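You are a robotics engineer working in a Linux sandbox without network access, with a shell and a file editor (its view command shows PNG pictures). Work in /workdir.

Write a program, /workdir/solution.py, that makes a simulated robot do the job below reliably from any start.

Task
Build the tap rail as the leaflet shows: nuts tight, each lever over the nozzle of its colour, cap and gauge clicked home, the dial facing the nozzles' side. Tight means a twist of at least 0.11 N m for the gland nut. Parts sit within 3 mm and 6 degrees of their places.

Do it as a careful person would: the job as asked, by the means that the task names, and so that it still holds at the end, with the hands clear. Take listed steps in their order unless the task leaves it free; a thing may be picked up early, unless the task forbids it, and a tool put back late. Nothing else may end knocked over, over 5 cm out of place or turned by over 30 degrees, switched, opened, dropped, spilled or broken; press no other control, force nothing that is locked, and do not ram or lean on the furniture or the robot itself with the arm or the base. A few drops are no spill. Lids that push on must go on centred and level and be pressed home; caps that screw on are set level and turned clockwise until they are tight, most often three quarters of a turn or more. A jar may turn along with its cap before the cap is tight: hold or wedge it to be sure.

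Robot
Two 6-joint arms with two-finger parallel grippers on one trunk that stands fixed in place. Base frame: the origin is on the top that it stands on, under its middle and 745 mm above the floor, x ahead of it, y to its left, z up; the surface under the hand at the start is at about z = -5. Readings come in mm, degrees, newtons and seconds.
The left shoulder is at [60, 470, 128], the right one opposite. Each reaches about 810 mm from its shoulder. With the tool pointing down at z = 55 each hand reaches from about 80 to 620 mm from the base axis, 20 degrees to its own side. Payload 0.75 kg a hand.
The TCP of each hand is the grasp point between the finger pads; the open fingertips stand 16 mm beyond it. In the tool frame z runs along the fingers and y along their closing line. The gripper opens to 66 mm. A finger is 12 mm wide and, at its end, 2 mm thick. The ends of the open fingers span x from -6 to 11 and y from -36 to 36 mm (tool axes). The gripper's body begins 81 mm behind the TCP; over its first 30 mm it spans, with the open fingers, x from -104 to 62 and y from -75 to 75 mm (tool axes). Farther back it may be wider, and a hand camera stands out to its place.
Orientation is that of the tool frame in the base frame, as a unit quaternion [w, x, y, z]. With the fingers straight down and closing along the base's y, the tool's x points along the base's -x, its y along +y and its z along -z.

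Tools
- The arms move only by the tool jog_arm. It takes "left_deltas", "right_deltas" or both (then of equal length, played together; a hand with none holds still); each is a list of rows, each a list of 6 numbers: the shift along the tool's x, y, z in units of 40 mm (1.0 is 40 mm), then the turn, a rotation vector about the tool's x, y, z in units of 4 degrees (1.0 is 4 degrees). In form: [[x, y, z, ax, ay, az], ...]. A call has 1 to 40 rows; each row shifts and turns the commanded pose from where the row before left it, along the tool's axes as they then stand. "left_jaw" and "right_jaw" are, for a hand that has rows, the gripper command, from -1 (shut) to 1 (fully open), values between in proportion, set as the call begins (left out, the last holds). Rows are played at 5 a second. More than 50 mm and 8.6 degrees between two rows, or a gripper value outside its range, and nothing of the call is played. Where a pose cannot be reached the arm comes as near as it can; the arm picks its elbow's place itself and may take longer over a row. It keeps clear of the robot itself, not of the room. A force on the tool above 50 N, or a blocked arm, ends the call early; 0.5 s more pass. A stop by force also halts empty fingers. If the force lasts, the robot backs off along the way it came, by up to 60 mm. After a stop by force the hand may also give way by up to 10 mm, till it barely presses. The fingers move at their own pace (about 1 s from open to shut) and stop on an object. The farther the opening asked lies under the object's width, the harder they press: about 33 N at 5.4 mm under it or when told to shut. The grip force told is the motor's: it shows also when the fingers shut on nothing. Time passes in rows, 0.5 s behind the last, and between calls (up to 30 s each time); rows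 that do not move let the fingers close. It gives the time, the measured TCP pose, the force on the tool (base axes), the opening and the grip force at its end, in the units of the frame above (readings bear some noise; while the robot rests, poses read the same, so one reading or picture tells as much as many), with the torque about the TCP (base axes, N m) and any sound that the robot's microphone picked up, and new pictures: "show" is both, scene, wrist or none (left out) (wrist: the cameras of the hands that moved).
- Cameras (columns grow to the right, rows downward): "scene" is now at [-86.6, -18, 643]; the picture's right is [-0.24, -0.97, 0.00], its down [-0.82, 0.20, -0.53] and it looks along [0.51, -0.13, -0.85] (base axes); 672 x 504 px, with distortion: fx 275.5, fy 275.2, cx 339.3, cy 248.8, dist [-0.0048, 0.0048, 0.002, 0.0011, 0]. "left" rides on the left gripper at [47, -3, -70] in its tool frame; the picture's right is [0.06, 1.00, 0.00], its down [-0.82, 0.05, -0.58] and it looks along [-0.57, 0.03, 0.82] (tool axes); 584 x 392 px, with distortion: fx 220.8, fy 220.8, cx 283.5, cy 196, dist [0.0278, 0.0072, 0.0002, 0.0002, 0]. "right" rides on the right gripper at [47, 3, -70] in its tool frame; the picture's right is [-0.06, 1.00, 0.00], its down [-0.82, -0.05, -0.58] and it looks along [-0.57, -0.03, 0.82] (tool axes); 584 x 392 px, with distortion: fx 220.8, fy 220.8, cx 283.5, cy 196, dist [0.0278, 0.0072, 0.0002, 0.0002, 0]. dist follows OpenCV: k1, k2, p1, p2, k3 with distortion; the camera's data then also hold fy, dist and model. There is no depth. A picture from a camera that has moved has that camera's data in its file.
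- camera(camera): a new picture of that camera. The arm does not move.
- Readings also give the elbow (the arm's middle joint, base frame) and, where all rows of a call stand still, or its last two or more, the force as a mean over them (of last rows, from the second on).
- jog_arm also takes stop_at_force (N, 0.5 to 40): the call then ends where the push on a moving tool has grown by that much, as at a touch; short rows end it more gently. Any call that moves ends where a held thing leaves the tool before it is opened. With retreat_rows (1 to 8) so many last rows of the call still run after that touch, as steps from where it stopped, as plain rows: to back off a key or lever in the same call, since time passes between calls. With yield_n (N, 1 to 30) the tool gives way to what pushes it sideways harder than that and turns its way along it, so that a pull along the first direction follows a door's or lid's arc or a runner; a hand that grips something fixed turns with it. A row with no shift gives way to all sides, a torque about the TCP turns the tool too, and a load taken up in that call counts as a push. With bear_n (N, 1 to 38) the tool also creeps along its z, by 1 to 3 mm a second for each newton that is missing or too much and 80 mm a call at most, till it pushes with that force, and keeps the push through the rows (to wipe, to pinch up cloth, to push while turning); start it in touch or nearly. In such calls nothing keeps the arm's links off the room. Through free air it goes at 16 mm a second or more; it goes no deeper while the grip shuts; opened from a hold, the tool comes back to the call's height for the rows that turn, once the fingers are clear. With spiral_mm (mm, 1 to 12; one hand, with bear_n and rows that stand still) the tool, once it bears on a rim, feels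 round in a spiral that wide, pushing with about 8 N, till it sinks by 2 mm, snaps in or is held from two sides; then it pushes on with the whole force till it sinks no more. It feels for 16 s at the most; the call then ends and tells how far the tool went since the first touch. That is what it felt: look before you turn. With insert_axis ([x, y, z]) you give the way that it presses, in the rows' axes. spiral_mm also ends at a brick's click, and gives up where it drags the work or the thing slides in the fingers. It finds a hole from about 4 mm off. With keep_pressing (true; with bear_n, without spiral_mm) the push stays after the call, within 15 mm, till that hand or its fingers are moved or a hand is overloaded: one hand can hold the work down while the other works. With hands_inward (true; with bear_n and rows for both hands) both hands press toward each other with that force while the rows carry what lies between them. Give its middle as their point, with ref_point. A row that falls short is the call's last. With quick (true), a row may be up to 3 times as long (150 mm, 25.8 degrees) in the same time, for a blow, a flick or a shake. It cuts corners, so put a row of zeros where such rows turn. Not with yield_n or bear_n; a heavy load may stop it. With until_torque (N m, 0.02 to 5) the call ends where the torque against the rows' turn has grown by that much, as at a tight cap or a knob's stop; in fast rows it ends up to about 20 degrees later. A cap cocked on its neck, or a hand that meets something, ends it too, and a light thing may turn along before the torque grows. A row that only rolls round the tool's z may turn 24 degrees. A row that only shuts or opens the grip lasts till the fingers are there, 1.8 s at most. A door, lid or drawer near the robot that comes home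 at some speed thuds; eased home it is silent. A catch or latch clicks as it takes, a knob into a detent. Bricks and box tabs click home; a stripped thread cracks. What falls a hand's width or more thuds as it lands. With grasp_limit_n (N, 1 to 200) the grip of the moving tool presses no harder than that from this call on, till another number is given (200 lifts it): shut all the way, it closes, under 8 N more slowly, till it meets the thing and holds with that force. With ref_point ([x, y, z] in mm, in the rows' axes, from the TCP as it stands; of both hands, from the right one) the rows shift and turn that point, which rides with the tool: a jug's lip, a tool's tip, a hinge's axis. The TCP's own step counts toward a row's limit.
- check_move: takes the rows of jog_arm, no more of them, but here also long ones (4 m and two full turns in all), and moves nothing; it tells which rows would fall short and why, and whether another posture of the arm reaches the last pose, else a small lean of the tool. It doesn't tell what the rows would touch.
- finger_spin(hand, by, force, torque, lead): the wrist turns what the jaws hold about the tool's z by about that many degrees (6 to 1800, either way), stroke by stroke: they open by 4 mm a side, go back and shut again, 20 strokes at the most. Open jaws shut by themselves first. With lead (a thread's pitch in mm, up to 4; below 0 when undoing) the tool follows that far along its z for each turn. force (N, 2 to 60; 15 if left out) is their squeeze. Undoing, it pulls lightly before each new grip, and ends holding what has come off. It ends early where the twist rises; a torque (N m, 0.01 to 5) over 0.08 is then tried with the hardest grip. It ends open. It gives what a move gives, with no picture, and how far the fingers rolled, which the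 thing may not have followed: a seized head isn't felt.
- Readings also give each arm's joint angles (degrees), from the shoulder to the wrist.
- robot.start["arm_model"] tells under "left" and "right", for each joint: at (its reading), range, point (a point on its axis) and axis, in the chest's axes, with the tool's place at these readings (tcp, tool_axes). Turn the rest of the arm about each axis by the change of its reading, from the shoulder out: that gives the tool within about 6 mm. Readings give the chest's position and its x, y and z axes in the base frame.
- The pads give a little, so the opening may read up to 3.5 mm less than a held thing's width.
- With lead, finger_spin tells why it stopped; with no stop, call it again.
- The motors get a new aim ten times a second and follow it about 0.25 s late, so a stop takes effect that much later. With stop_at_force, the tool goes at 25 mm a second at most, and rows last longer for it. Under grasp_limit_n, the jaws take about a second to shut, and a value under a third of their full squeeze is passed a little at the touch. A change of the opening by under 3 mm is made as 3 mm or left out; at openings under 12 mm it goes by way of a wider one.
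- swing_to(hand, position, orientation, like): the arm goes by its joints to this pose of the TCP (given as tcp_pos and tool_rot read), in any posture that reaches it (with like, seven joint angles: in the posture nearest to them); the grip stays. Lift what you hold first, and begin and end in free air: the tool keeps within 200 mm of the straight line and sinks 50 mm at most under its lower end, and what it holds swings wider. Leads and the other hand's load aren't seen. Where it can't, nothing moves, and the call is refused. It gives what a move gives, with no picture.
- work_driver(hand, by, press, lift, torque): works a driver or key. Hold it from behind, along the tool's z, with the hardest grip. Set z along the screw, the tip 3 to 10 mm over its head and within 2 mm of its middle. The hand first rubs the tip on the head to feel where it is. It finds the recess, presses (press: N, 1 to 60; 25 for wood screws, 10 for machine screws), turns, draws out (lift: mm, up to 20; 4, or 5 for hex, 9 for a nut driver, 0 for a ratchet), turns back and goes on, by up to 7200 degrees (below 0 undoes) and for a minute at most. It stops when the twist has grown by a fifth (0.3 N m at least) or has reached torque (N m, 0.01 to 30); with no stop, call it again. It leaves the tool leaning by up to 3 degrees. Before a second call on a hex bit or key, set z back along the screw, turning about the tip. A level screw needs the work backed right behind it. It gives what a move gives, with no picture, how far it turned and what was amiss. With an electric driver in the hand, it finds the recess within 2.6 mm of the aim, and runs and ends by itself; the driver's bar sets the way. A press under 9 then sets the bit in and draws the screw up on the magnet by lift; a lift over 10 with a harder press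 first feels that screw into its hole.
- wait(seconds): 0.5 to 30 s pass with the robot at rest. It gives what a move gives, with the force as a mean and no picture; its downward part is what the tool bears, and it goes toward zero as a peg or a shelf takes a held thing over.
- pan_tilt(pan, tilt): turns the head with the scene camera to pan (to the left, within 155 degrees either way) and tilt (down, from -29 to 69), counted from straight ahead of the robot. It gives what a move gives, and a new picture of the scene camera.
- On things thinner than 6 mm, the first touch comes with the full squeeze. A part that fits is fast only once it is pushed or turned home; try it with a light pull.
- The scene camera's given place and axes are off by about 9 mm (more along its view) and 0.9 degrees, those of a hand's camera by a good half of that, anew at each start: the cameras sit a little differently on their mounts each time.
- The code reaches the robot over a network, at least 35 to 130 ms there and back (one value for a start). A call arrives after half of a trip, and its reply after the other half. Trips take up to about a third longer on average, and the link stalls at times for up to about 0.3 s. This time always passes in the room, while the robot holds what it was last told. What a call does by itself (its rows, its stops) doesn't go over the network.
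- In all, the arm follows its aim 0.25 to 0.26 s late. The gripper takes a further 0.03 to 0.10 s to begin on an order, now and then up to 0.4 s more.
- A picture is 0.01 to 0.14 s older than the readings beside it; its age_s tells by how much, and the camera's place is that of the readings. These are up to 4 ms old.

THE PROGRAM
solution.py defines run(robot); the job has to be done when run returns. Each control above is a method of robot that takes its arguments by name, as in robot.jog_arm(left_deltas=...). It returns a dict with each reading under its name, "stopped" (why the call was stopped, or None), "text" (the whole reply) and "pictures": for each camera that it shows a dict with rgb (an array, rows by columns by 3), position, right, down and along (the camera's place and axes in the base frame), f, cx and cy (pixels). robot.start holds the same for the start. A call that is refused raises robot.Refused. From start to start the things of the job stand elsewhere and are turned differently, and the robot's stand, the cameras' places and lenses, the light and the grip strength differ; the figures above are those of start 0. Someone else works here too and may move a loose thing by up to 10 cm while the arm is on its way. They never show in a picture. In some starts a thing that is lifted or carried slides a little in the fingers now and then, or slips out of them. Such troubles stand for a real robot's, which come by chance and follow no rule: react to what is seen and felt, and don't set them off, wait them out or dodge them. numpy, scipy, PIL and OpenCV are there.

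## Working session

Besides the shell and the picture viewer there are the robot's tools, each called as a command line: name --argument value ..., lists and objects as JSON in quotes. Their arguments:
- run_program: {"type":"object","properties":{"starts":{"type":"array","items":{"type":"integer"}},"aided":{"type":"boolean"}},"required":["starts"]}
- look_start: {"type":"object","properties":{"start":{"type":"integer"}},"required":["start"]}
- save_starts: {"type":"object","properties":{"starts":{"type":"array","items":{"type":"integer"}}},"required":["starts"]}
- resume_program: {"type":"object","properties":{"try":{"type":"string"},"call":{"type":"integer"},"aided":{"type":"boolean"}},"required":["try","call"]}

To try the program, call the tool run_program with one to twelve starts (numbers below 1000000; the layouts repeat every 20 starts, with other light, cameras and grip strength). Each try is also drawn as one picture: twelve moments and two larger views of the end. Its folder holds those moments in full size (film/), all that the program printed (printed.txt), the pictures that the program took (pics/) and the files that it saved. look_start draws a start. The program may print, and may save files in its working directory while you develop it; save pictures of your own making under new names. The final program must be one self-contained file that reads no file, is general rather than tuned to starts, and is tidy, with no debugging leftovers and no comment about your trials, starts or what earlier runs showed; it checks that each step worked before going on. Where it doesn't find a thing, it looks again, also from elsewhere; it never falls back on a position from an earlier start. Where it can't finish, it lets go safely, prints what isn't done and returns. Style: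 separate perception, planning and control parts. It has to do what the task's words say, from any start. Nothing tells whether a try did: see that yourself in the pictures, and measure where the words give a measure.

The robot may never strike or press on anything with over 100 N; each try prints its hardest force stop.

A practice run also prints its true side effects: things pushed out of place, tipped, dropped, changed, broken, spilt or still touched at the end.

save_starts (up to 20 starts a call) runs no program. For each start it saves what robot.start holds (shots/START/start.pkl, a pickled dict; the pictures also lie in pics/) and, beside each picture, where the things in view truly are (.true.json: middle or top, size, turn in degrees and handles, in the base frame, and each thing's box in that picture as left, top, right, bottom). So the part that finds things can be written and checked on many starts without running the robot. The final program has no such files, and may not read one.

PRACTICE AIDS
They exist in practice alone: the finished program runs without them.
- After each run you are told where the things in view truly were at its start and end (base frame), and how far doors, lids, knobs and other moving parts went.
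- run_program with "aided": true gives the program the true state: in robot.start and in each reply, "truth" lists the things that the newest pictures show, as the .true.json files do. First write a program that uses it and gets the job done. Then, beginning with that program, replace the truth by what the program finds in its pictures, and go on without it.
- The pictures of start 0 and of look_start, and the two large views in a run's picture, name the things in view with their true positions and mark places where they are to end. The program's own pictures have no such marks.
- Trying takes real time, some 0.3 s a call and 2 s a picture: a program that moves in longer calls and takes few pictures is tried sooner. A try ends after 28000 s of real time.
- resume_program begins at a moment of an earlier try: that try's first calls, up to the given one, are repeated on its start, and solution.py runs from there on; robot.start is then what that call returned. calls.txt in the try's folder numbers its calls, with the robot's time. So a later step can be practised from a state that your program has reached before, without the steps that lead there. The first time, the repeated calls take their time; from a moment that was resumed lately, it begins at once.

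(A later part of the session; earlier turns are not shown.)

```bash
cd /workdir && cat dev/m2.py dev/m5.py dev/m8.py dev/m9.py dev/explib.py
```

```text
from common import *
L=pickle.load(open('/workdir/runs/004_start0/log.pkl','rb'))
def rail(g):
    s=Shape(); G=type('G',(),g)
    s.box_edges((-G.pl,-G.pw,0),(G.pl,G.pw,G.pz),(40,14,0),bottom=False,tag='plate')
    s.box_edges((-G.bl,-G.bw,G.pz),(G.bl,G.bw,G.bz),(50,8,4),bottom=False,tag='bar')
    for x in(-G.px,0,G.px):
        F=shift(x,0,0); s.cone(F,G.r1,G.bz,G.r1,G.z1); s.cone(F,G.r2,G.z1,G.r2,G.tz,2)
        s.circle(F,G.r1,G.bz);s.circle(F,G.r1,G.z1);s.circle(F,G.r2,G.tz);s.circle(F,G.r3,G.tz)
        F=shift(x,0,G.nz)@turn(X,90); s.cone(F,G.nr,G.bw,G.nr,G.ny,2); s.circle(F,G.nr,G.ny,16); s.cone(F,G.nr2,G.ny,G.nr2,G.ny2,6); s.circle(F,G.nr2,G.ny2,8)
    F=shift(G.ix,0,G.iz)@turn(X,-90); s.cone(F,G.ir,G.bw+5,G.ir,G.iy,8)
    F=shift(-G.sx,0,0); s.cone(F,G.fr,G.bz,G.fr,G.fz,1); s.circle(F,G.fr,G.fz,24); s.cone(F,G.sr,G.fz,G.sr,G.sz,4); s.circle(F,G.sh,G.sz,12); s.circle(F,G.sr,G.fz,12)
    F=shift(G.gx,0,0); s.cone(F,G.gr,G.bz,G.gr,G.gz); s.circle(F,G.gr,G.bz,24);s.circle(F,G.gr,G.gz,24);s.circle(F,G.gh,G.gz-G.gd,20)
    return s
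g=dict(pl=145,pw=37.7,pz=8,bl=136.5,bw=15,bz=30,px=65,r1=15,z1=45,r2=13.5,r3=10.5,tz=54,nz=20,nr=7.5,ny=20,nr2=4,ny2=40,ix=-104,iz=20,ir=4.5,iy=40,sx=120,fr=11,fz=33,sr=6,sz=47,sh=3,gx=120,gr=12,gz=47,gh=7,gd=0.5)
W=pose((255,-63,-5),rotation(Z*158)); sh=rail(g); views=[]
ini={75:[-2.92,-7.75,3.64,-2.2,-.84,1.7],76:[-3.92,-5.28,4.22,-1.23,0,1.38],77:[-4.66,-13,.47,-1.24,-2.22,1.57],78:[-3.59,-7.68,3.53,-1.61,-.5,1.52],79:[-5.82,-4.14,6.49,-1.88,-.96,2.03],80:[-9.01,-8.76,.87,-3.26,-2.3,2.29],81:[-5.33,-14.86,-2.17,-3.05,-2.07,2.18],82:[-4.81,-7.54,-4.61,3.06,-1.75,1.01],84:[-15.94,-11.19,3.93,-.7,-2.94,.27],86:[-15.08,-7.42,4.91,-.8,-2.88,-.06]}
for i,j in ((83,84),(87,86),(88,86)): ini[i]=ini[j]
for i in sorted(ini):
    c=Cam(L[i][2]['pictures']['right']); c.mask=finger_mask(c); T,s=fit(sh,c,nudge(inverse(c.pose)@W,np.array(ini[i])),(8,6,4,3,2,2)); views.append([c,T,i]); print(i,round(s,2),end='; ')
free=[k for k in g if k not in('pl','tz')]
for it in range(3): g=geofit(rail,g,free,views)
sh=rail(g)
for v in views: print(v[2],round(fit(sh,v[0],v[1],(1.5,))[1],2),difference(v[0].pose@v[1],W))
sheet([(v[2],overlay(sh,v[0],v[1],2.6)) for v in views if v[2] in(78,80,87,88)],'/workdir/v/a.png',1)
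pickle.dump((g,[(v[2],v[1]) for v in views]),open('rail_geo.pkl','wb'))
from common import *
exec(open('kin.py').read())
res=pickle.load(open('cal.pkl','rb'))
def grav(h,q):
    fr=frames(h,q); tq=np.zeros(6)
    for k,m,c in((1,.8,(20,0,210)),(2,.6,(0,0,100)),(3,.5,(0,0,250)),(4,.15,(0,0,40)),(5,.55,(-8,0,75))):
        p=apply(fr[k][0],c)
        for j in range(k+1): tq[j]+=np.cross(p-fr[j][0][:3,3],-Z*m*9.81/1000)@fr[j][1]
    return tq
if __name__=='__main__':
  for mode in('off','off+grav','off+grav+play'):
    print(mode)
    for (st,h),D in res.items():
        D=[d for d in D if d['s']>.7]
        for d in D: d['q2']=ik(h,d['tool']); d['g']=grav(h,d['q2']); d['M']=inverse(d['tool'])@d['cam']
        sg=np.array([d['qc']-d['q2'] for d in D]); sg=np.tanh((sg-np.median(sg,0))/.1)
        def f(v,raw=False):
            o=[]
            for d,s in zip(D,sg):
                q=d['q2']+v[:6]+('grav' in mode)*v[16:22]*d['g']+('play' in mode)*v[22:28]*s
                C=fk(h,q)@nudge(d['M'],v[6:12]); W=nudge(d['W'],np.r_[v[12:15],0,0,v[15]])
                e=difference(C@d['T'],W); o.append(e if raw else e/[.5,.5,.5,.25,.25,.15])
            if raw: return np.array(o)
            return np.r_[np.concatenate(o),v/np.r_[[3]*6,4,4,4,.5,.5,.5,.5,.5,.5,.4,[1]*6,[.5]*6]]
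        r=least_squares(f,np.zeros(28),loss='soft_l1'); e=f(r.x,True)
        print(st,h[0],'rms',e.std(0),'off',r.x[:6].round(1),'cam',r.x[6:12].round(1),'rail',r.x[12:16].round(1),r.x[17:22] if 'grav' in mode else '',r.x[22:] if 'play' in mode else '')
  for (st,h),D in res.items():
    e=np.array([d['qc']-ik(h,d['tool']) for d in D]); print(st,h,'lead mean',e.mean(0),'sd',e.std(0))
  h='right';D=res[0,h]
  for d in D:
    q=ik(h,d['tool']); J=jac(h,q); tau=np.degrees(J[:3].T@d['F'][:3])/1000+J[3:].T@d['F'][3:]
    print(d['qc']-q,tau,grav(h,q)[1:5])
from common import *
exec(open('kin.py').read())
mount={(0,'left'):[-3.8,-2.7,3.9,0,.3,.1],(0,'right'):[-4.6,3.5,-3.8,-1.1,-.1,-.1],(6,'left'):[3.5,-1.6,.5,.1,0,0],(6,'right'):[-12.4,-2.8,11.1,-.4,-.2,0],(9,'left'):[-3.1,-.8,-3.6,-.1,0,0],(9,'right'):[-3.1,2.9,4.7,.1,-.1,-.1]}
def fing(g,w):
    s=Shape();G=type('G',(),g)
    for sg in(1,-1):
        p=lambda x,y,z:np.array([x,sg*(y+G.k*w/2),z])
        A=p(G.ax,G.ay,G.az);Ai=p(G.ax,G.by,G.az);B=p(G.bx,G.by,G.bz);C=p(G.cx,G.cy,-38);D=p(G.dx,G.dy,-12)
        if w>5: s.line(Ai,B,5)
        s.line(B+(C-B)*(.5 if w<5 else 0),C,30);s.line(A,D,20)
        if w>60:
            s.line(p(G.ex,G.ey,-12),p(G.fx,G.fy,G.fz),10); s.line(p(G.fx,G.fy,G.fz),p(G.gx,G.fy,G.gz),6)
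    return s
g=dict(k=1,ax=6,ay=2,az=16,bx=-2,by=0,bz=16,cx=-25,cy=2,dx=17,dy=13,ex=4,ey=1,fx=10,fy=1.5,fz=-26,gx=10,gz=-36)
V=[]
for (st,h),m in mount.items():
    L=pickle.load(open(f'../runs/005_start{st}/log.pkl','rb')); n=0
    for i,(nm,k,r) in enumerate(L):
        if h in r.get('pictures',{}) and (i==0 or (nm=='jog_arm' and r[h+'_gripper_width']<60)):
            c=Cam(r['pictures'][h]); M=nudge(inverse(toolpose(r,h))@c.pose,np.array(m)); V.append([c,inverse(M),r[h+'_gripper_width'],(st,h)])
if __name__=='__main__':
    free=list(g); g0=dict(g); keys=list(mount); dm=np.zeros((6,6))
    for reach in(16,12,10,8,6,4,3,3,2,2,2,2):
        rowsJ=[];rowsr=[];rowsw=[]
        for c,T0,w,key in V:
            j=keys.index(key); T=nudge(T0,dm[j]); sh=fing(g,w); idx,Pc,uv,n,off,gr=measure(sh,c,T,reach)
            z=Pc[:,2]; a=n*c.f/z[:,None]; Jt=np.c_[a,-(a*Pc[:,:2]).sum(1)/z]; J=np.zeros((len(z),36)); J[:,6*j:6*j+6]=np.c_[Jt,np.radians(np.cross(Pc-T[:3,3],Jt))]
            G=np.stack([((apply(T,fing({**g,k:g[k]+.01},w).outline(Z)[0][idx])-Pc)/.01*Jt).sum(1) for k in free],1)
            rowsJ.append(np.c_[G,J]);rowsr.append(off);rowsw.append(np.clip((gr-5)/20,0,1)/(1+(off/(.3*reach))**2)/(.3*reach)**2)
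        J=np.vstack(rowsJ);r=np.concatenate(rowsr);w=np.concatenate(rowsw)
        I=1/np.r_[[.01]+[3]*(len(free)-1),[.3,.3,.3,.2,.2,.5]*6]**2; x=np.r_[[g[k]-g0[k] for k in free],dm.ravel()]
        d=np.linalg.solve(J.T@(w[:,None]*J)+np.diag(I),J.T@(w*r)-I*x)
        for k,v in zip(free,d): g[k]+=v
        dm+=d[len(free):].reshape(6,6)
    print({k:round(float(v),2) for k,v in g.items()},np.median(abs(r))); print(dm)
    sheet([(str(key),overlay(fing(g,w),c,nudge(T0,dm[keys.index(key)]),1.4)) for c,T0,w,key in V[12:18]],'../v/a.png',3)
from c2 import *
exec(open('kin.py').read())
cal={'left':([-.5,-.5,.1,1.4,0,-1.3],[-3.8,-2.7,3.9,0,.3,.1]),'right':([.6,.3,-.7,-1.6,.5,-1.7],[-4.6,3.5,-3.8,-1.1,-.1,-.1])}
L4=pickle.load(open('../runs/004_start0/log.pkl','rb'));L5=pickle.load(open('../runs/005_start0/log.pkl','rb'))
def view(r,h):
    p=r['pictures'][h]; t=toolpose(r,h); v=View(p,fk(h,ik(h,t)+cal[h][0])@nudge(inverse(t)@stated_camera_pose(p),np.array(cal[h][1]))); v.covered=dark_mask(v); return v
VL={i:view(L4[i][2],'left') for i in range(99,107)}; VR={i:view(L5[i][2],'right') for i in range(64,74)}
def plug(g):
    G=type('G',(),g); s=Shape(); s.cone(G.r0,0,G.r1,G.z1,8); s.ring(G.r0,0,20); s.ring(G.r1,G.z1,24); s.cone(G.r2,G.z1,G.r2,G.z2,7); s.ring(G.r2,G.z2,14);s.ring(G.r2,G.z1,14)
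    a=G.a; s.box((-a,-a,G.z2),(a,a,G.z3)); s.rectangle((-a,-a),(a,a),G.z3,[4])
    for x in(-a,a):
        for y in(-a,a): s.line((x,y,G.z2),(x,y,G.z3),4)
    return s
def nut(g):
    G=type('G',(),g); s=Shape(); s.cone(G.r,0,G.r,G.h,4); s.ring(G.r,0,36); s.ring(G.r1,G.h,36); s.ring(G.rh,G.h,20,1); return s
def cap(g):
    G=type('G',(),g); s=Shape(); s.cone(G.r,0,G.r,G.z1,5); s.cone(G.r,G.z1,G.r1,G.h,0); s.ring(G.r,0,28); s.ring(G.r,G.z1,28); return s
def gauge(g):
    G=type('G',(),g); s=Shape(); F=shift(0,0,G.c)@turn(X,-90)
    s.cone(G.r,-G.t,G.r,G.t,5,F); s.cone(G.rb,-G.t,G.rb,-G.t+3,0,F); s.ring(G.rb,-G.t,44,0,F); s.ring(G.r,G.t,44,0,F)
    s.cone(G.r0,0,G.r0,G.z0,6); s.ring(G.r0,0,12); s.cone(G.r1,G.z0,G.r1,G.z1,4); s.ring(G.r1,G.z0,16);s.ring(G.r1,G.z1,16); s.cone(G.r2,G.z1,G.r2,28,0); return s
def lever(g):
    G=type('G',(),g); s=Shape()
    s.box((-G.w,-G.y1,0),(G.w,G.y0,G.h)); s.box((-G.v,-G.y3,0),(G.v,-G.y1,G.k))
    c=[(G.w,G.y0),(-G.w,G.y0),(-G.w,-G.y1),(-G.v,-G.y2),(-G.u,-G.y3),(G.u,-G.y3),(G.v,-G.y2),(G.w,-G.y1)]
    s.loop([(x,y,0) for x,y in c],[7,7,3,10,5,10,3,7]); s.loop([(x,y,z) for (x,y),z in zip(c,[G.h,G.h,G.h,G.k,G.l,G.l,G.k,G.h])],[7,7,3,10,5,10,3,7])
    s.rectangle((-G.a,-G.a),(G.a,G.a),G.h,[4],1); return s
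def board(g):
    G=type('G',(),g); s=Shape(); s.box((-G.a,-G.b,0),(G.a,G.b,10)); s.rectangle((-G.a+G.e,-G.b+G.e),(G.a-G.e,G.b-G.e),10,[30]); s.rectangle((-G.a,-G.b),(G.a,G.b),10,[30])
    for x in G.xs:
        F=shift(x*G.p,G.y,0); s.cone(G.r,10,G.r,G.h,3,F); s.ring(G.r,G.h,28,0,F); s.ring(G.ri,G.h,20,1,F)
    return s
P=lambda x,y,z,yaw:pose((x,y,z),rotation(Z*yaw))
def job(name,make,g,free,items,sig=(4,4,.5,.4,.4,4),R=WIDE):
    obs=[]
    for V,i,T in items:
        pr=spread(sig); f=fit(make(g),[V[i]],T,pr,R); obs.append(dict(view=V[i],T=f.pose,anchor=T,prior=pr,i=i))
    print(name,end=': '); g=geofit(make,g,free or list(g),obs); g=geofit(make,g,free or list(g),obs,quiet=True)
    print('   ',{k:round(float(v),1) for k,v in g.items() if k!='xs'},[difference(o['T'],o['anchor'])[[0,1,2,5]].round(1).tolist() for o in obs])
    return [(name+str(o['i']),overlay(make(g),o['view'],o['T'],size=260,pad=8)) for o in obs]
if __name__=='__main__':
  ims=[]
  ims+=job('plug',plug,dict(r0=8.5,r1=10,z1=24,r2=6,z2=45,a=4,z3=55),['r0','r1','z1','r2','z2','a'],[(VL,i,P(187,124,5,-41)) for i in(100,101,103)]+[(VL,i,P(369,226,5,14)) for i in(105,106)]+[(VL,i,P(358,332,-5,-125)) for i in(105,106)])[1:]
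  ims+=job('nut',nut,dict(r=18,h=14,r1=17,rh=6.5),['r','r1','rh'],[(VL,i,P(265,168,5,0)) for i in(101,102,103,104)])[:3]
  ims+=job('cap',cap,dict(r=11,z1=17,r1=8,h=20),['r','z1'],[(VL,i,P(198,294,5,0)) for i in(99,104)])[1:]
  Tg=P(282,-255,16,65)@turn(X,90)@shift(0,0,-38)
  ims+=job('gauge',gauge,dict(c=51,r=24,t=11,rb=25,r0=5.5,z0=15,r1=8,z1=24,r2=5),['c','r','rb','r0','z0','r1','z1'],[(VR,i,Tg) for i in(65,66,67,69)])
  Tb=P(303,-324,5,-6)@shift(0,18,0);Tr=P(239,-352,5,134)@shift(0,18,0)
  ims+=job('lever',lever,dict(w=10,y0=10,y1=10,y2=16,y3=46,v=7,u=7,h=14,k=10,l=10,a=4.3),['w','y0','y1','y2','y3','v','u','k','l','a'],[(VR,i,Tb) for i in(68,69,70)]+[(VR,i,Tr) for i in(69,71,72)])[:4]
  ims+=job('boardL',board,dict(a=100,b=110,e=7,xs=(-1,0,1),p=62,y=75,r=18,ri=10.5,h=26),['e','p','y','r','ri','h'],[(VL,i,P(260,221,-5,-89)) for i in(99,105,106,102)],R=(16,)+WIDE)[:3]
  ims+=job('boardR',board,dict(a=100,b=110,e=7,xs=(0,),p=62,y=62,r=12,ri=6,h=25),['e','y','r','ri','h'],[(VR,i,P(274,-347,-5,-75)) for i in(64,68,69,70)],R=(16,)+WIDE)[:3]
  sheet(ims,'../v/a.png',6)
import numpy as np, pickle, cv2, time, os
from scipy.spatial.transform import Rotation as Rot
def q2R(q): return Rot.from_quat([q[1],q[2],q[3],q[0]]).as_matrix()
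def R2q(R):
    q=Rot.from_matrix(R).as_quat(); return [float(q[3]),float(q[0]),float(q[1]),float(q[2])]
def rz(a): return Rot.from_euler('z',a,degrees=True).as_matrix()
def ry(a): return Rot.from_euler('y',a,degrees=True).as_matrix()
def rx(a): return Rot.from_euler('x',a,degrees=True).as_matrix()
DOWN=np.diag([-1.,1,-1])
def tool(yaw=0,pitch=0): return rz(yaw)@ry(-pitch)@DOWN
class Ex:
    def __init__(s,robot):
        s.r=robot; s.last=robot.start; s.log=[('start',{},robot.start)]
    def call(s,name,**k):
        r=getattr(s.r,name)(**k); s.last=r if 'left_tcp_pos' in r else s.last; s.log.append((name,k,r)); return r
    def pose(s,h): return np.array(s.last[h+'_tcp_pos'],float),q2R(s.last[h+'_tool_rot'])
    def rows(s,p0,R0,p1,R1,step=30,astep=7):
        rv=Rot.from_matrix(R0.T@R1).as_rotvec()
        n=int(max(1,np.ceil(np.linalg.norm(p1-p0)/step),np.ceil(np.degrees(np.linalg.norm(rv))/astep)))
        out=[];R=R0
        for i in range(n):
            out.append([*(R.T@(p1-p0)/n/40),*(np.degrees(rv)/n/4)]); R=R@Rot.from_rotvec(rv/n).as_matrix()
        return [[float(v) for v in r] for r in out]
    def go(s,h,p,R,jaw=None,show=None,**k):
        p=np.array(p,float)
        p0,R0=s.pose(h); rows=s.rows(p0,R0,p,R)+[[0]*6]*2
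        kw={h+'_deltas':rows}
        if jaw is not None: kw[h+'_jaw']=jaw
        if show: kw['show']=show
        r=s.call('jog_arm',**kw,**k); s.rep(h,p,R); return r
    def rep(s,h,p=None,R=None):
        if not s.last['stopped']: return
        p1,R1=s.pose(h); r=s.last
        print(len(s.log)-1,h,'t',r['t'],'pos',p1,'err',None if p is None else np.round(p1-p,1),None if R is None else np.round(np.degrees(Rot.from_matrix(R1@R.T).as_rotvec()),1),'F',r[h+'_ft_force'],'T',r[h+'_wrist_torque'],'w',r[h+'_gripper_width'],r[h+'_grasp_force'],'J',r[h+'_joint angles'],r['stopped'])
    def save(s):
        pickle.dump(s.log,open('log.pkl','wb'))
class Ex2(Ex):
    def __init__(s,robot):
        super().__init__(robot); s.c={h:s.pose(h) for h in('left','right')}
    def path(s,h,poses,jaw=None,show=None,still=0,step=30,astep=7,**k):
        p0,R0=s.c[h]; rows=[]
        for p,R in poses:
            p=np.array(p,float); rows+=s.rows(p0,R0,p,R,step,astep); p0,R0=p,R
        rows+=[[0]*6]*still
        while len(rows)>40:
            s.call('jog_arm',**{h+'_deltas':rows[:40]}); rows=rows[40:]
        kw={h+'_deltas':rows}
        if jaw is not None: kw[h+'_jaw']=jaw
        if show: kw['show']=show
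        r=s.call('jog_arm',**kw,**k); s.c[h]=(p0,R0); s.log[-1][1]['cmd']=(h,p0,R0); s.rep(h,p0,R0); return r
    def go(s,h,p,R,still=2,**k): return s.path(h,[(p,R)],still=still,**k)
    def look(s,h,pt,dist,yaw,pitch,up=18,**k):
        R=tool(yaw,pitch); a=np.radians(35-up)
        d=R@np.array([-np.sin(a),0,np.cos(a)])
        p=np.array(pt)-d*dist-R@np.array([47,0,-70.])
        print('look',np.round(p))
        return s.go(h,p,R,show='wrist',**k)
```

```bash
cd /workdir && cat layouts.txt | head -120; cat shots/0/pics/000_scene.true.json | head -c 3000; ls start0 start0/pics v; cat dev/viewlog.py; cat dev/m4.py; cat solution.py | tail -50
```

```text
--- 0 [340.7, 88.2, 213.3] [353.7, -220.9, 244.3] [-13.8, 58.1]
   blanking cap   [198, 294, 15] [22, 22, 20] 74 0 [5, 25] 
   blue tap lever [303, -324, 12] [20, 56, 14] -6 0 [5, 19] 
   gland nut      [357, 129, 12] [36, 36, 14] 130 0 [5, 19] 
   gland nut      [246, 317, 12] [36, 36, 14] -12 0 [5, 19] 
   gland nut      [265, 168, 12] [36, 36, 14] -83 0 [5, 19] 
   pressure gauge [282, -255, 16] [50, 22, 76] 65 90 [5, 27] 
   red tap lever  [239, -352, 12] [20, 56, 14] 134 0 [5, 19] 
   tap rail       [255, -63, 22] [290, 79, 54] 158 0 [-5, 49] 
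   tap rail leafl [528, -64, 127] [420, 193, 265] -87 0 [-5, 260] 
   tap rail parts [260, 221, 8] [200, 220, 26] -89 0 [-5, 21] 
   tap rail parts [274, -347, 7] [200, 220, 25] -75 0 [-5, 20] 
   taper plug     [369, 226, 32] [20, 20, 55] 14 0 [5, 60] 
   taper plug     [187, 124, 32] [20, 20, 55] -41 0 [5, 60] 
   taper plug     [358, 332, 22] [20, 20, 55] -125 0 [-5, 50] 
   yellow tap lev [336, -438, 11] [20, 56, 14] 45 20 [-6, 27] 
--- 1 [338.0, 100.6, 246.1] [362.6, -205.2, 218.7] [-5.7, 60.1]
   blanking cap   [153, 225, 10] [22, 22, 20] 27 0 [0, 20] 
   blue tap lever [393, -270, 17] [20, 56, 14] -59 0 [10, 24] 
   gland nut      [272, 319, 14] [36, 36, 14] 13 28 [-2, 30] 
   gland nut      [390, 318, 17] [36, 36, 14] 46 0 [10, 24] 
   gland nut      [248, 117, 17] [36, 36, 14] 10 0 [10, 24] 
   pressure gauge [326, -438, 21] [50, 22, 76] 129 90 [10, 32] 
   red tap lever  [466, -436, 17] [20, 56, 14] -90 0 [10, 24] 
   tap rail       [272, -47, 27] [290, 79, 54] -19 0 [0, 54] 
   tap rail leafl [585, -80, 132] [420, 193, 265] -86 0 [0, 265] 
   tap rail parts [363, -351, 12] [200, 220, 25] -90 0 [0, 25] 
   tap rail parts [311, 215, 13] [200, 220, 26] -87 0 [0, 26] 
   taper plug     [352, 256, 37] [20, 20, 55] 84 0 [10, 65] 
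   taper plug     [409, 171, 37] [20, 20, 55] -136 0 [10, 65] 
   taper plug     [366, 177, 37] [20, 20, 55] -51 0 [10, 65] 
   yellow tap lev [221, -253, 9] [20, 56, 14] -97 90 [-4, 21] 
--- 2 [328.9, 339.3, 305.0] [288.2, -14.9, 210.4] [6.8, 57.7]
   blanking cap   [240, 387, 13] [22, 22, 20] 75 0 [3, 23] 
   blue tap lever [349, -214, 7] [20, 56, 14] 99 15 [-8, 21] 
   gland nut      [328, 458, 6] [36, 36, 14] 176 23 [-8, 20] 
   gland nut      [258, 465, 7] [36, 36, 14] 155 26 [-10, 23] 
   gland nut      [285, 313, 10] [36, 36, 14] -32 0 [3, 17] 
   pressure gauge [271, -179, 14] [50, 22, 76] 150 90 [3, 25] 
   red tap lever  [260, -111, 10] [20, 56, 14] -86 0 [3, 17] 
   tap rail       [259, 62, 20] [290, 79, 54] -159 0 [-7, 47] 
   tap rail leafl [528, 38, 125] [420, 193, 265] -97 0 [-7, 258] 
   tap rail parts [228, -204, 5] [200, 220, 25] -97 0 [-7, 18] 
   tap rail parts [299, 351, 6] [200, 220, 26] -97 0 [-7, 19] 
   taper plug     [288, 366, 30] [20, 20, 55] 28 0 [3, 58] 
   taper plug     [404, 308, 30] [20, 20, 55] 142 0 [3, 58] 
   taper plug     [208, 298, 30] [20, 20, 55] -5 0 [3, 58] 
   yellow tap lev [306, -293, 10] [20, 56, 14] -116 0 [3, 17] 
--- 3 [367.8, 307.1, 218.9] [350.5, -42.9, 217.1] [4.5, 50.9]
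   blanking cap   [163, 356, 10] [22, 22, 20] 94 90 [-4, 23] 
   blue tap lever [429, -258, 16] [20, 56, 14] 163 0 [9, 23] 
   gland nut      [331, 387, 16] [36, 36, 14] -33 0 [9, 23] 
   gland nut      [228, 416, 16] [36, 36, 14] 121 0 [9, 23] 
   gland nut      [239, 252, 16] [36, 36, 14] -109 0 [9, 23] 
   pressure gauge [235, -130, 15] [50, 22, 76] 163 83 [-6, 37] 
   red tap lever  [483, -246, 16] [20, 56, 14] -157 0 [9, 23] 
   tap rail       [343, 81, 26] [290, 79, 54] -40 0 [-1, 53] 
   tap rail leafl [607, 69, 132] [420, 193, 265] -80 0 [-1, 264] 
   tap rail parts [294, 356, 12] [200, 220, 26] -82 0 [-1, 25] 
   tap rail parts [373, -199, 12] [200, 220, 25] -82 0 [-1, 24] 
   taper plug     [322, 501, 9] [20, 20, 55] 25 87 [-5, 23] 
   taper plug     [359, 323, 37] [20, 20, 55] -61 0 [9, 64] 
   taper plug     [414, 368, 27] [20, 20, 55] 164 0 [-1, 54] 
   yellow tap lev [487, -141, 13] [20, 56, 14] -125 16 [-1, 27] 
--- 4 [318.1, 271.8, 294.5] [286.3, -34.4, 209.8] [6.2, 60.1]
   blanking cap   [227, 417, 12] [22, 22, 20] 135 0 [2, 22] 
   blue tap lever [307, -168, 9] [20, 56, 14] -60 0 [2, 16] 
   gland nut      [299, 425, 6] [36, 36, 14] -37 28 [-11, 24] 
   gland nut      [406, 230, 5] [36, 36, 14] 23 23 [-11, 21] 
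   gland nut      [237, 270, 9] [36, 36, 14] 126 0 [2, 16] 
   pressure gauge [321, -336, 13] [50, 22, 76] -155 90 [2, 24] 
   red tap lever  [204, -349, 1] [20, 56, 14] -19 90 [-11, 14] 
   tap rail       [286, 79, 19] [290, 79, 54] 32 0 [-8, 46] 
   tap rail leafl [534, 5, 125] [420, 193, 265] -97 0 [-8, 257] 
   tap rail parts [236, -232, 4] [200, 220, 25] -102 0 [-8, 17] 
   tap rail parts [297, 318, 5] [200, 220, 26] -97 0 [-8, 18] 
   taper plug     [363, 402, 29] [20, 20, 55] -54 0 [2, 57] 
   taper plug     [322, 313, 29] [20, 20, 55] -120 0 [2, 57] 
   taper plug     [144, 305, 2] [20, 20, 55] -93 87 [-14, 17] 
   yellow tap lev [189, -204, 9] [20, 56, 14] 70 0 [2, 16] 
--- 5 [323.7, 265.0, 282.2] [352.6, -27.7, 211.6] [8.2, 55.3]
   blanking cap   [283, 392, 17] [22, 22, 20] 102 0 [7, 27] 
   blue tap lever [332, -306, 14] [20, 56, 14] -139 0 [7, 21] 
   gland nut      [514, 394, 11] [36, 36, 14] -136 29 [-7, 30] 
   gland nut      [361, 423, 14] [36, 36, 14] 98 0 [7, 21] 
   gland nut      [379, 232, 4] [36, 36, 14] -141 0 [-3, 11] 
   pressure gauge [218, -303, 16] [50, 22, 76] 31 100 [-6, 37] 
   red tap lever  [372, -136, 14] [20, 56, 14] -32 0 [7, 21] 
   tap rail       [306, 104, 24] [290, 79, 54] 13 0 [-3, 51] 
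   tap rail leafl [575, 8, 129] [420, 193, 265] -103 0 [-3, 262] 
   tap rail parts [248, -198, 9] [200, 220, 25] -102 0 [-3, 22] 
   tap rail parts [387, 364, 10] [200, 220, 26] -104 0 [-3, 23] 
   taper plug     [450, 373, 34] [20, 20, 55] 78 0 [7, 62] 
   taper plug     [432, 324, 34] [20, 20, 55] 170 0 [7, 62] 
   taper plug     [465, 268, 34] [20, 20, 55] 164 0 [7, 62] 
   yellow tap lev [234, -207, 14] [20, 56, 14] -44 0 [7, 21] 
--- 6 [330.0, 123.0, 210.1] [329.7, -124.2, 210.0] [-5.5, 59.9]
   blanking cap   [264, 332, 12] [22, 22, 20] 164 0 [1, 22] 
   blue tap lever [264, -294, 8] [20, 56, 14] -170 0 [1, 15] 
   gland nut      [345, 364, 6] [36, 36, 14] -120 30 [-12, 24] 
   gland nut      [418, 149, 7] [36, 36, 14] -129 31 [-12, 25] 
   gland nut      [354, 130, -2] [36, 36, 14] -64 0 [-9, 5] 
   pressure gauge [338, -220, 12] [50, 22, 76] -57 90 [1, 23] 
   red tap lever  [403, -392, 8] [20, 56, 14] -129 0 [1, 15] 
   tap rail       [282, -24, 18] [290, 79, 54] -33 0 [-9, 45] 
   tap rail leafl [600, 9, 124] [420, 193, 265] -89 0 [-9, 257] 
   tap rail parts [353, 258, 4] [200, 220, 26] -93 0 [-9, 17] 
   tap rail parts [319, -301, 4] [200, 220, 25] -93 0 [-9, 16] 
   taper plug     [489, 217, 12] [20, 20, 55] -65 58 [-14, 39] 
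   taper plug     [296, 257, 29] [20, 20, 55] 141 0 [1, 56] 
   taper plug     [244, 168, 29] [20, 20, 55] 62 0 [1, 56] 
   yellow tap lev [253, -396, 8] [20, 56, 14] -109 0 [1, 15] 
--- 7 [335.8, 105.2, 214.3] [335.1, -109.6, 214.2] [-5.3, 54.3]
   blanking cap   [238, 319, 16] [22, 22, 20] -93 0 [6, 26] 
   blue tap lever [406, -272, 13] [20, 56, 14] -66 0 [6, 20] 
   gland nut      [291, 295, 13] [36, 36, 14] -13 0 [6, 20] 
   gland nut      [213, 212, 9] [36, 36, 14] -104 24 [-6, 25] 
   gland nut      [303, 167, 13] [36, 36, 14] -33 0 [6, 20] 
   pressure gauge [235, -279, 17] [50, 22, 76] 2 90 [6, 28] 
   red tap lever  [365, -416, 13] [20, 56, 14] 156 0 [6, 20] 
{"time_s": 0.0, "things": [{"name": "tap rail", "centre": [255.0, -63.0, 22.0], "size": [290.0, 79.0, 54.0], "yaw": 158.0, "tilt": 0, "foot_top_z": [-5.0, 49.0], "box": [299, 218, 347, 320]}, {"name": "taper plug", "centre": [369.0, 226.0, 32.0], "size": [20.0, 20.0, 55.0], "yaw": 14.0, "tilt": 0, "foot_top_z": [5.0, 60.0], "box": [201, 236, 215, 251]}, {"name": "red tap lever", "centre": [239.0, -352.0, 12.0], "size": [20.0, 56.0, 14.0], "yaw": 134.0, "tilt": 0, "foot_top_z": [5.0, 19.0], "box": [419, 239, 441, 255]}, {"name": "taper plug", "centre": [187.0, 124.0, 32.0], "size": [20.0, 20.0, 55.0], "yaw": -41.0, "tilt": 0, "foot_top_z": [5.0, 60.0], "box": [246, 292, 258, 306]}, {"name": "yellow tap lever", "centre": [336.0, -438.0, 11.0], "size": [20.0, 56.0, 14.0], "yaw": 45.0, "tilt": 20, "foot_top_z": [-6.0, 27.0], "box": [438, 208, 449, 222]}, {"name": "taper plug", "centre": [358.0, 332.0, 22.0], "size": [20.0, 20.0, 55.0], "yaw": -125.0, "tilt": 0, "foot_top_z": [-5.0, 50.0], "box": [159, 250, 175, 264]}, {"name": "blue tap lever", "centre": [303.0, -324.0, 12.0], "size": [20.0, 56.0, 14.0], "yaw":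 -6.0, "tilt": 0, "foot_top_z": [5.0, 19.0], "box": [402, 225, 423, 235]}, {"name": "gland nut", "centre": [357.0, 129.0, 12.0], "size": [36.0, 36.0, 14.0], "yaw": 130.0, "tilt": 0, "foot_top_z": [5.0, 19.0], "box": [241, 238, 255, 251]}, {"name": "gland nut", "centre": [246.0, 317.0, 12.0], "size": [36.0, 36.0, 14.0], "yaw": -12.0, "tilt": 0, "foot_top_z": [5.0, 19.0], "box": [163, 289, 181, 305]}, {"name": "gland nut", "centre": [265.0, 168.0, 12.0], "size": [36.0, 36.0, 14.0], "yaw": -83.0, "tilt": 0, "foot_top_z": [5.0, 19.0], "box": [226, 270, 242, 284]}, {"name": "blanking cap", "centre": [198.0, 294.0, 15.0], "size": [22.0, 22.0, 20.0], "yaw": 74.0, "tilt": 0, "foot_top_z": [5.0, 25.0], "box": [174, 308, 187, 318]}, {"name": "pressure gauge", "centre": [282.0, -255.0, 16.0], "size": [50.0, 22.0, 76.0], "yaw": 65.0, "tilt": 90, "foot_top_z": [5.0, 27.0], "box": [382, 226, 402, 252]}, {"name": "tap rail parts board", "centre": [260.0, 221.0, 8.0], "size": [200.0, 220.0, 26.0], "yaw": -89.0, "tilt": 0, "foot_top_z": [-5.0, 21.0], "box": [169, 242, 259, 339]}, {"name": "tap rail leaflet", "centre": [528.0, -64.0, 127.0], "size": [420.0, 193.0, 265.0], "yaw": -87.0, "tilt": 0, "foot_top_z": [-5.0, 260.0], "box": [225, 89, 381, 229]}, {"name": "tap rail parts board", "centre": [274.0, -347.0, 7.0], "size": [200.0, 220.0, 25.0], "yaw": -75.0, "tilt": 0, "foot_top_z": [-5.0, 20.0], "box": [372, 200, 476, 286]}]}start0:
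pics

start0/pics:
000_left.json
000_left.png
000_right.json
000_right.png
000_scene.json
000_scene.png

v:
a.png
b.png
sc0.png
sc12.png
sc18.png
sc6.png
import cv2,pickle,numpy as np,sys
def sheet(ims,path,cols=2,scale=1.0,crop=None):
    out=[]
    for name,im in ims:
        im=np.ascontiguousarray(im[:,:,::-1])
        if crop: im=im[crop[1]:crop[3],crop[0]:crop[2]]
        im=cv2.resize(im,None,fx=scale,fy=scale,interpolation=cv2.INTER_CUBIC)
        cv2.putText(im,str(name),(5,20),0,0.6,(0,255,255),2); out.append(im)
    H=max(o.shape[0] for o in out);W=max(o.shape[1] for o in out)
    out=[cv2.copyMakeBorder(o,0,H-o.shape[0],0,W-o.shape[1],0) for o in out]
    while len(out)%cols: out.append(out[0]*0)
    cv2.imwrite(path,np.vstack([np.hstack(out[i:i+cols]) for i in range(0,len(out),cols)]))
if __name__=='__main__':
    L=pickle.load(open(sys.argv[1],'rb'))
    idx=eval(sys.argv[2]); ims=[(i,p['rgb']) for i in idx for c,p in L[i][2].get('pictures',{}).items()]
    sheet(ims,sys.argv[3],int(sys.argv[4]),float(sys.argv[5]),eval(sys.argv[6]) if len(sys.argv)>6 else None)
from common import *
exec(open('kin.py').read())
src=open('m2.py').read(); exec(src[src.index('def rail'):src.index('g=dict(')])
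g,_=pickle.load(open('rail_geo.pkl','rb')); g.update(ix=-104,iz=19,ir=4.6,iy=39); sh=rail(g)
rng=np.random.default_rng(0); res={}
for st in(0,6,9):
    L=pickle.load(open(f'../runs/005_start{st}/log.pkl','rb')); t=[x for x in L[0][2]['truth'] if x['name']=='tap rail'][0]
    W=pose(t['centre'][:2]+[t['foot_top_z'][0]],rotation(Z*t['yaw']))
    for h in SIDE:
        D=[]; last=np.eye(4)
        for i,(n,k,r) in enumerate(L[:63]):
            if n!='jog_arm' or h not in r.get('pictures',{}) or r[h+'_gripper_width']<60: continue
            c=Cam(r['pictures'][h]); c.mask=finger_mask(c); T0=inverse(c.pose)@W; best=(None,0)
            for tr in range(25):
                T1=last@T0 if tr==0 else nudge(last@T0 if tr%2 else T0,rng.normal(0,1,6)*[7,7,5,1,1,1.5])
                T,s=fit(sh,c,T1,(14,12,10,8,6,4,3,2,1.5))
                if s>best[1]: best=(T,s)
                if s>0.58: break
            T,s=best
            if s>.55: last=T@inverse(T0); D.append(dict(i=i,T=T,cam=c.pose,tool=toolpose(r,h),q=joints(r,h),qc=ik(h,pose(*k['cmd'][1:])),F=np.r_[r[h+'_mean force'],r[h+'_wrist_torque']],s=s,W=W))
        print(st,h,len(D),np.round([d['s'] for d in D],2)); res[st,h]=D
pickle.dump(res,open('cal.pkl','wb'))
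        while len(rows)>40:
            s.call('jog_arm',**{h+'_deltas':rows[:40]}); rows=rows[40:]
        kw={h+'_deltas':rows}
        if jaw is not None: kw[h+'_jaw']=jaw
        if show: kw['show']=show
        r=s.call('jog_arm',**kw,**k); s.c[h]=(p0,R0); s.log[-1][1]['cmd']=(h,p0,R0); s.rep(h,p0,R0); return r
    def go(s,h,p,R,still=2,**k): return s.path(h,[(p,R)],still=still,**k)
    def look(s,h,pt,dist,yaw,pitch,up=18,**k):
        R=tool(yaw,pitch); a=np.radians(35-up)
        d=R@np.array([-np.sin(a),0,np.cos(a)])
        p=np.array(pt)-d*dist-R@np.array([47,0,-70.])
        print('look',np.round(p))
        return s.go(h,p,R,show='wrist',**k)
def run(robot):
    e=Ex2(robot); rng=np.random.default_rng(1)
    tr={t['name']:t for t in robot.start['truth']}; rail=tr['tap rail']; z0=rail['foot_top_z'][0]
    park={'left':np.array([250,400,280.]),'right':np.array([250,-400,280.])}
    def okay(h,p,R):
        q=ik(h,pose(p,R)); return q is not None and (q>LIM[:,0]+8).all() and (q<LIM[:,1]-12).all() and q[4]>15 and abs(q[3])<70
    def goj(h,p,R,**k):
        qa=ik(h,pose(*e.c[h])); qb=ik(h,pose(p,R)); n=int(max(1,np.abs(qb-qa).max()/25))
        ps=[fk(h,qa+(qb-qa)*(i+1)/n) for i in range(n)]
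        return e.path(h,[(T[:3,3],T[:3,:3]) for T in ps],still=2,step=40,astep=8,**k)
    try:
        for h in park:
            r=e.call('swing_to',hand=h,position=list(park[h]),orientation=[0,0,1,0]); e.c[h]=(park[h],DOWN); e.rep(h,*e.c[h])
        e.call('pan_tilt',pan=0,tilt=58)
        for h in('right','left'):
            for j in (1,0.3,-0.3,-1,1): e.go(h,e.c[h][0],DOWN,jaw=j,still=6,show='wrist' if j<1 else None)
            goj(h,np.array([280,-150*SIDE[h],200.]),DOWN)
            n=0
            while n<22:
                pt=np.array(rail['centre'])+rz(rail['yaw'])[:,0]*rng.uniform(-70,70)
                R=rz(rng.uniform(0,360)); v=rng.normal(0,11,2); R=rx(v[0])@ry(v[1])@R@DOWN
                d=R@np.array([-np.sin(.3),0,np.cos(.3)]); p=pt-d*rng.uniform(165,250)-R@np.array([47,0,-70.])
                if not okay(h,p,R) or p[0]>340 or p[0]<170 or p[2]<z0+100: continue
                if np.abs(ik(h,pose(p,R))-ik(h,pose(*e.c[h]))).max()>110: continue
                goj(h,p,R,show='wrist'); n+=1
            goj(h,np.array([280,-150*SIDE[h],220.]),DOWN); goj(h,park[h],DOWN)
        if abs(rail['centre'][0]-255)<2:
            h='right'
            for pt,dist,yaw,pitch in [([290,-350,10],300,0,0),([282,-255,16],140,0,0),([282,-255,16],160,70,25),([282,-255,16],150,150,0),([303,-324,12],130,0,0),([303,-324,12],150,80,20),([303,-324,12],140,170,0),([239,-352,12],140,0,-10),([239,-352,12],140,60,0),([336,-438,11],150,0,20)]:
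                R=tool(yaw,pitch); d=R@np.array([-np.sin(.3),0,np.cos(.3)]); p=np.array(pt)-d*dist-R@np.array([47,0,-70.])
                if ik(h,pose(p,R)) is not None: goj(h,p,R,show='wrist')
            goj(h,park[h],DOWN)
            goj('left',np.array([300,90,170.]),tool(-90,50)); goj('right',np.array([300,-110,120.]),tool(0))
            e.call('camera',camera='left'); goj('right',np.array([300,-110,120.]),tool(90)); e.call('camera',camera='left')
            goj('right',np.array([300,-110,120.]),tool(-88)); e.call('camera',camera='left')
    finally:
        e.save()
```

View /workdir/start0/pics/000_scene.png

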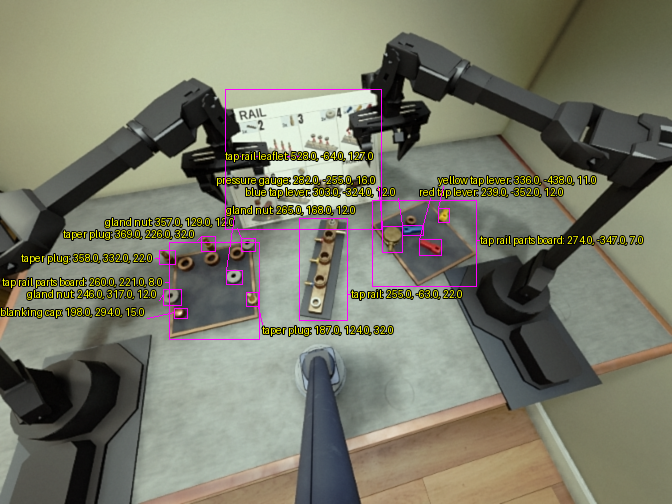

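```bash
cd /workdir && python -c "
import pickle
for f in ['runs/003_start0/log.pkl','runs/004_start0/log.pkl']:
    L=pickle.load(open(f,'rb'))
    print(f,[(i,list(r.get('pictures',{}))) for i,(n,k,r) in enumerate(L) if r.get('pictures')])
"; python dev/viewlog.py runs/004_start0/log.pkl "[78,87,100,105]" v/a.png 2 1.5;  python dev/viewlog.py runs/005_start0/log.pkl "[65,66,69,70]" v/b.png 2 1.5
```

```text
runs/003_start0/log.pkl [(0, ['scene', 'right', 'left']), (6, ['scene']), (8, ['left']), (10, ['left']), (12, ['left']), (14, ['left']), (17, ['right']), (19, ['right']), (21, ['right']), (23, ['right']), (24, ['right']), (25, ['right'])]
runs/004_start0/log.pkl [(0, ['scene', 'right', 'left']), (75, ['right']), (76, ['right']), (77, ['right']), (78, ['right']), (79, ['right']), (80, ['right']), (81, ['right']), (82, ['right']), (83, ['right']), (84, ['right']), (86, ['right']), (87, ['right']), (88, ['right']), (89, ['right']), (91, ['right']), (92, ['right']), (93, ['right']), (94, ['right']), (95, ['right']), (96, ['right']), (97, ['right']), (99, ['left']), (100, ['left']), (101, ['left']), (102, ['left']), (103, ['left']), (104, ['left']), (105, ['left']), (106, ['left'])]
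```

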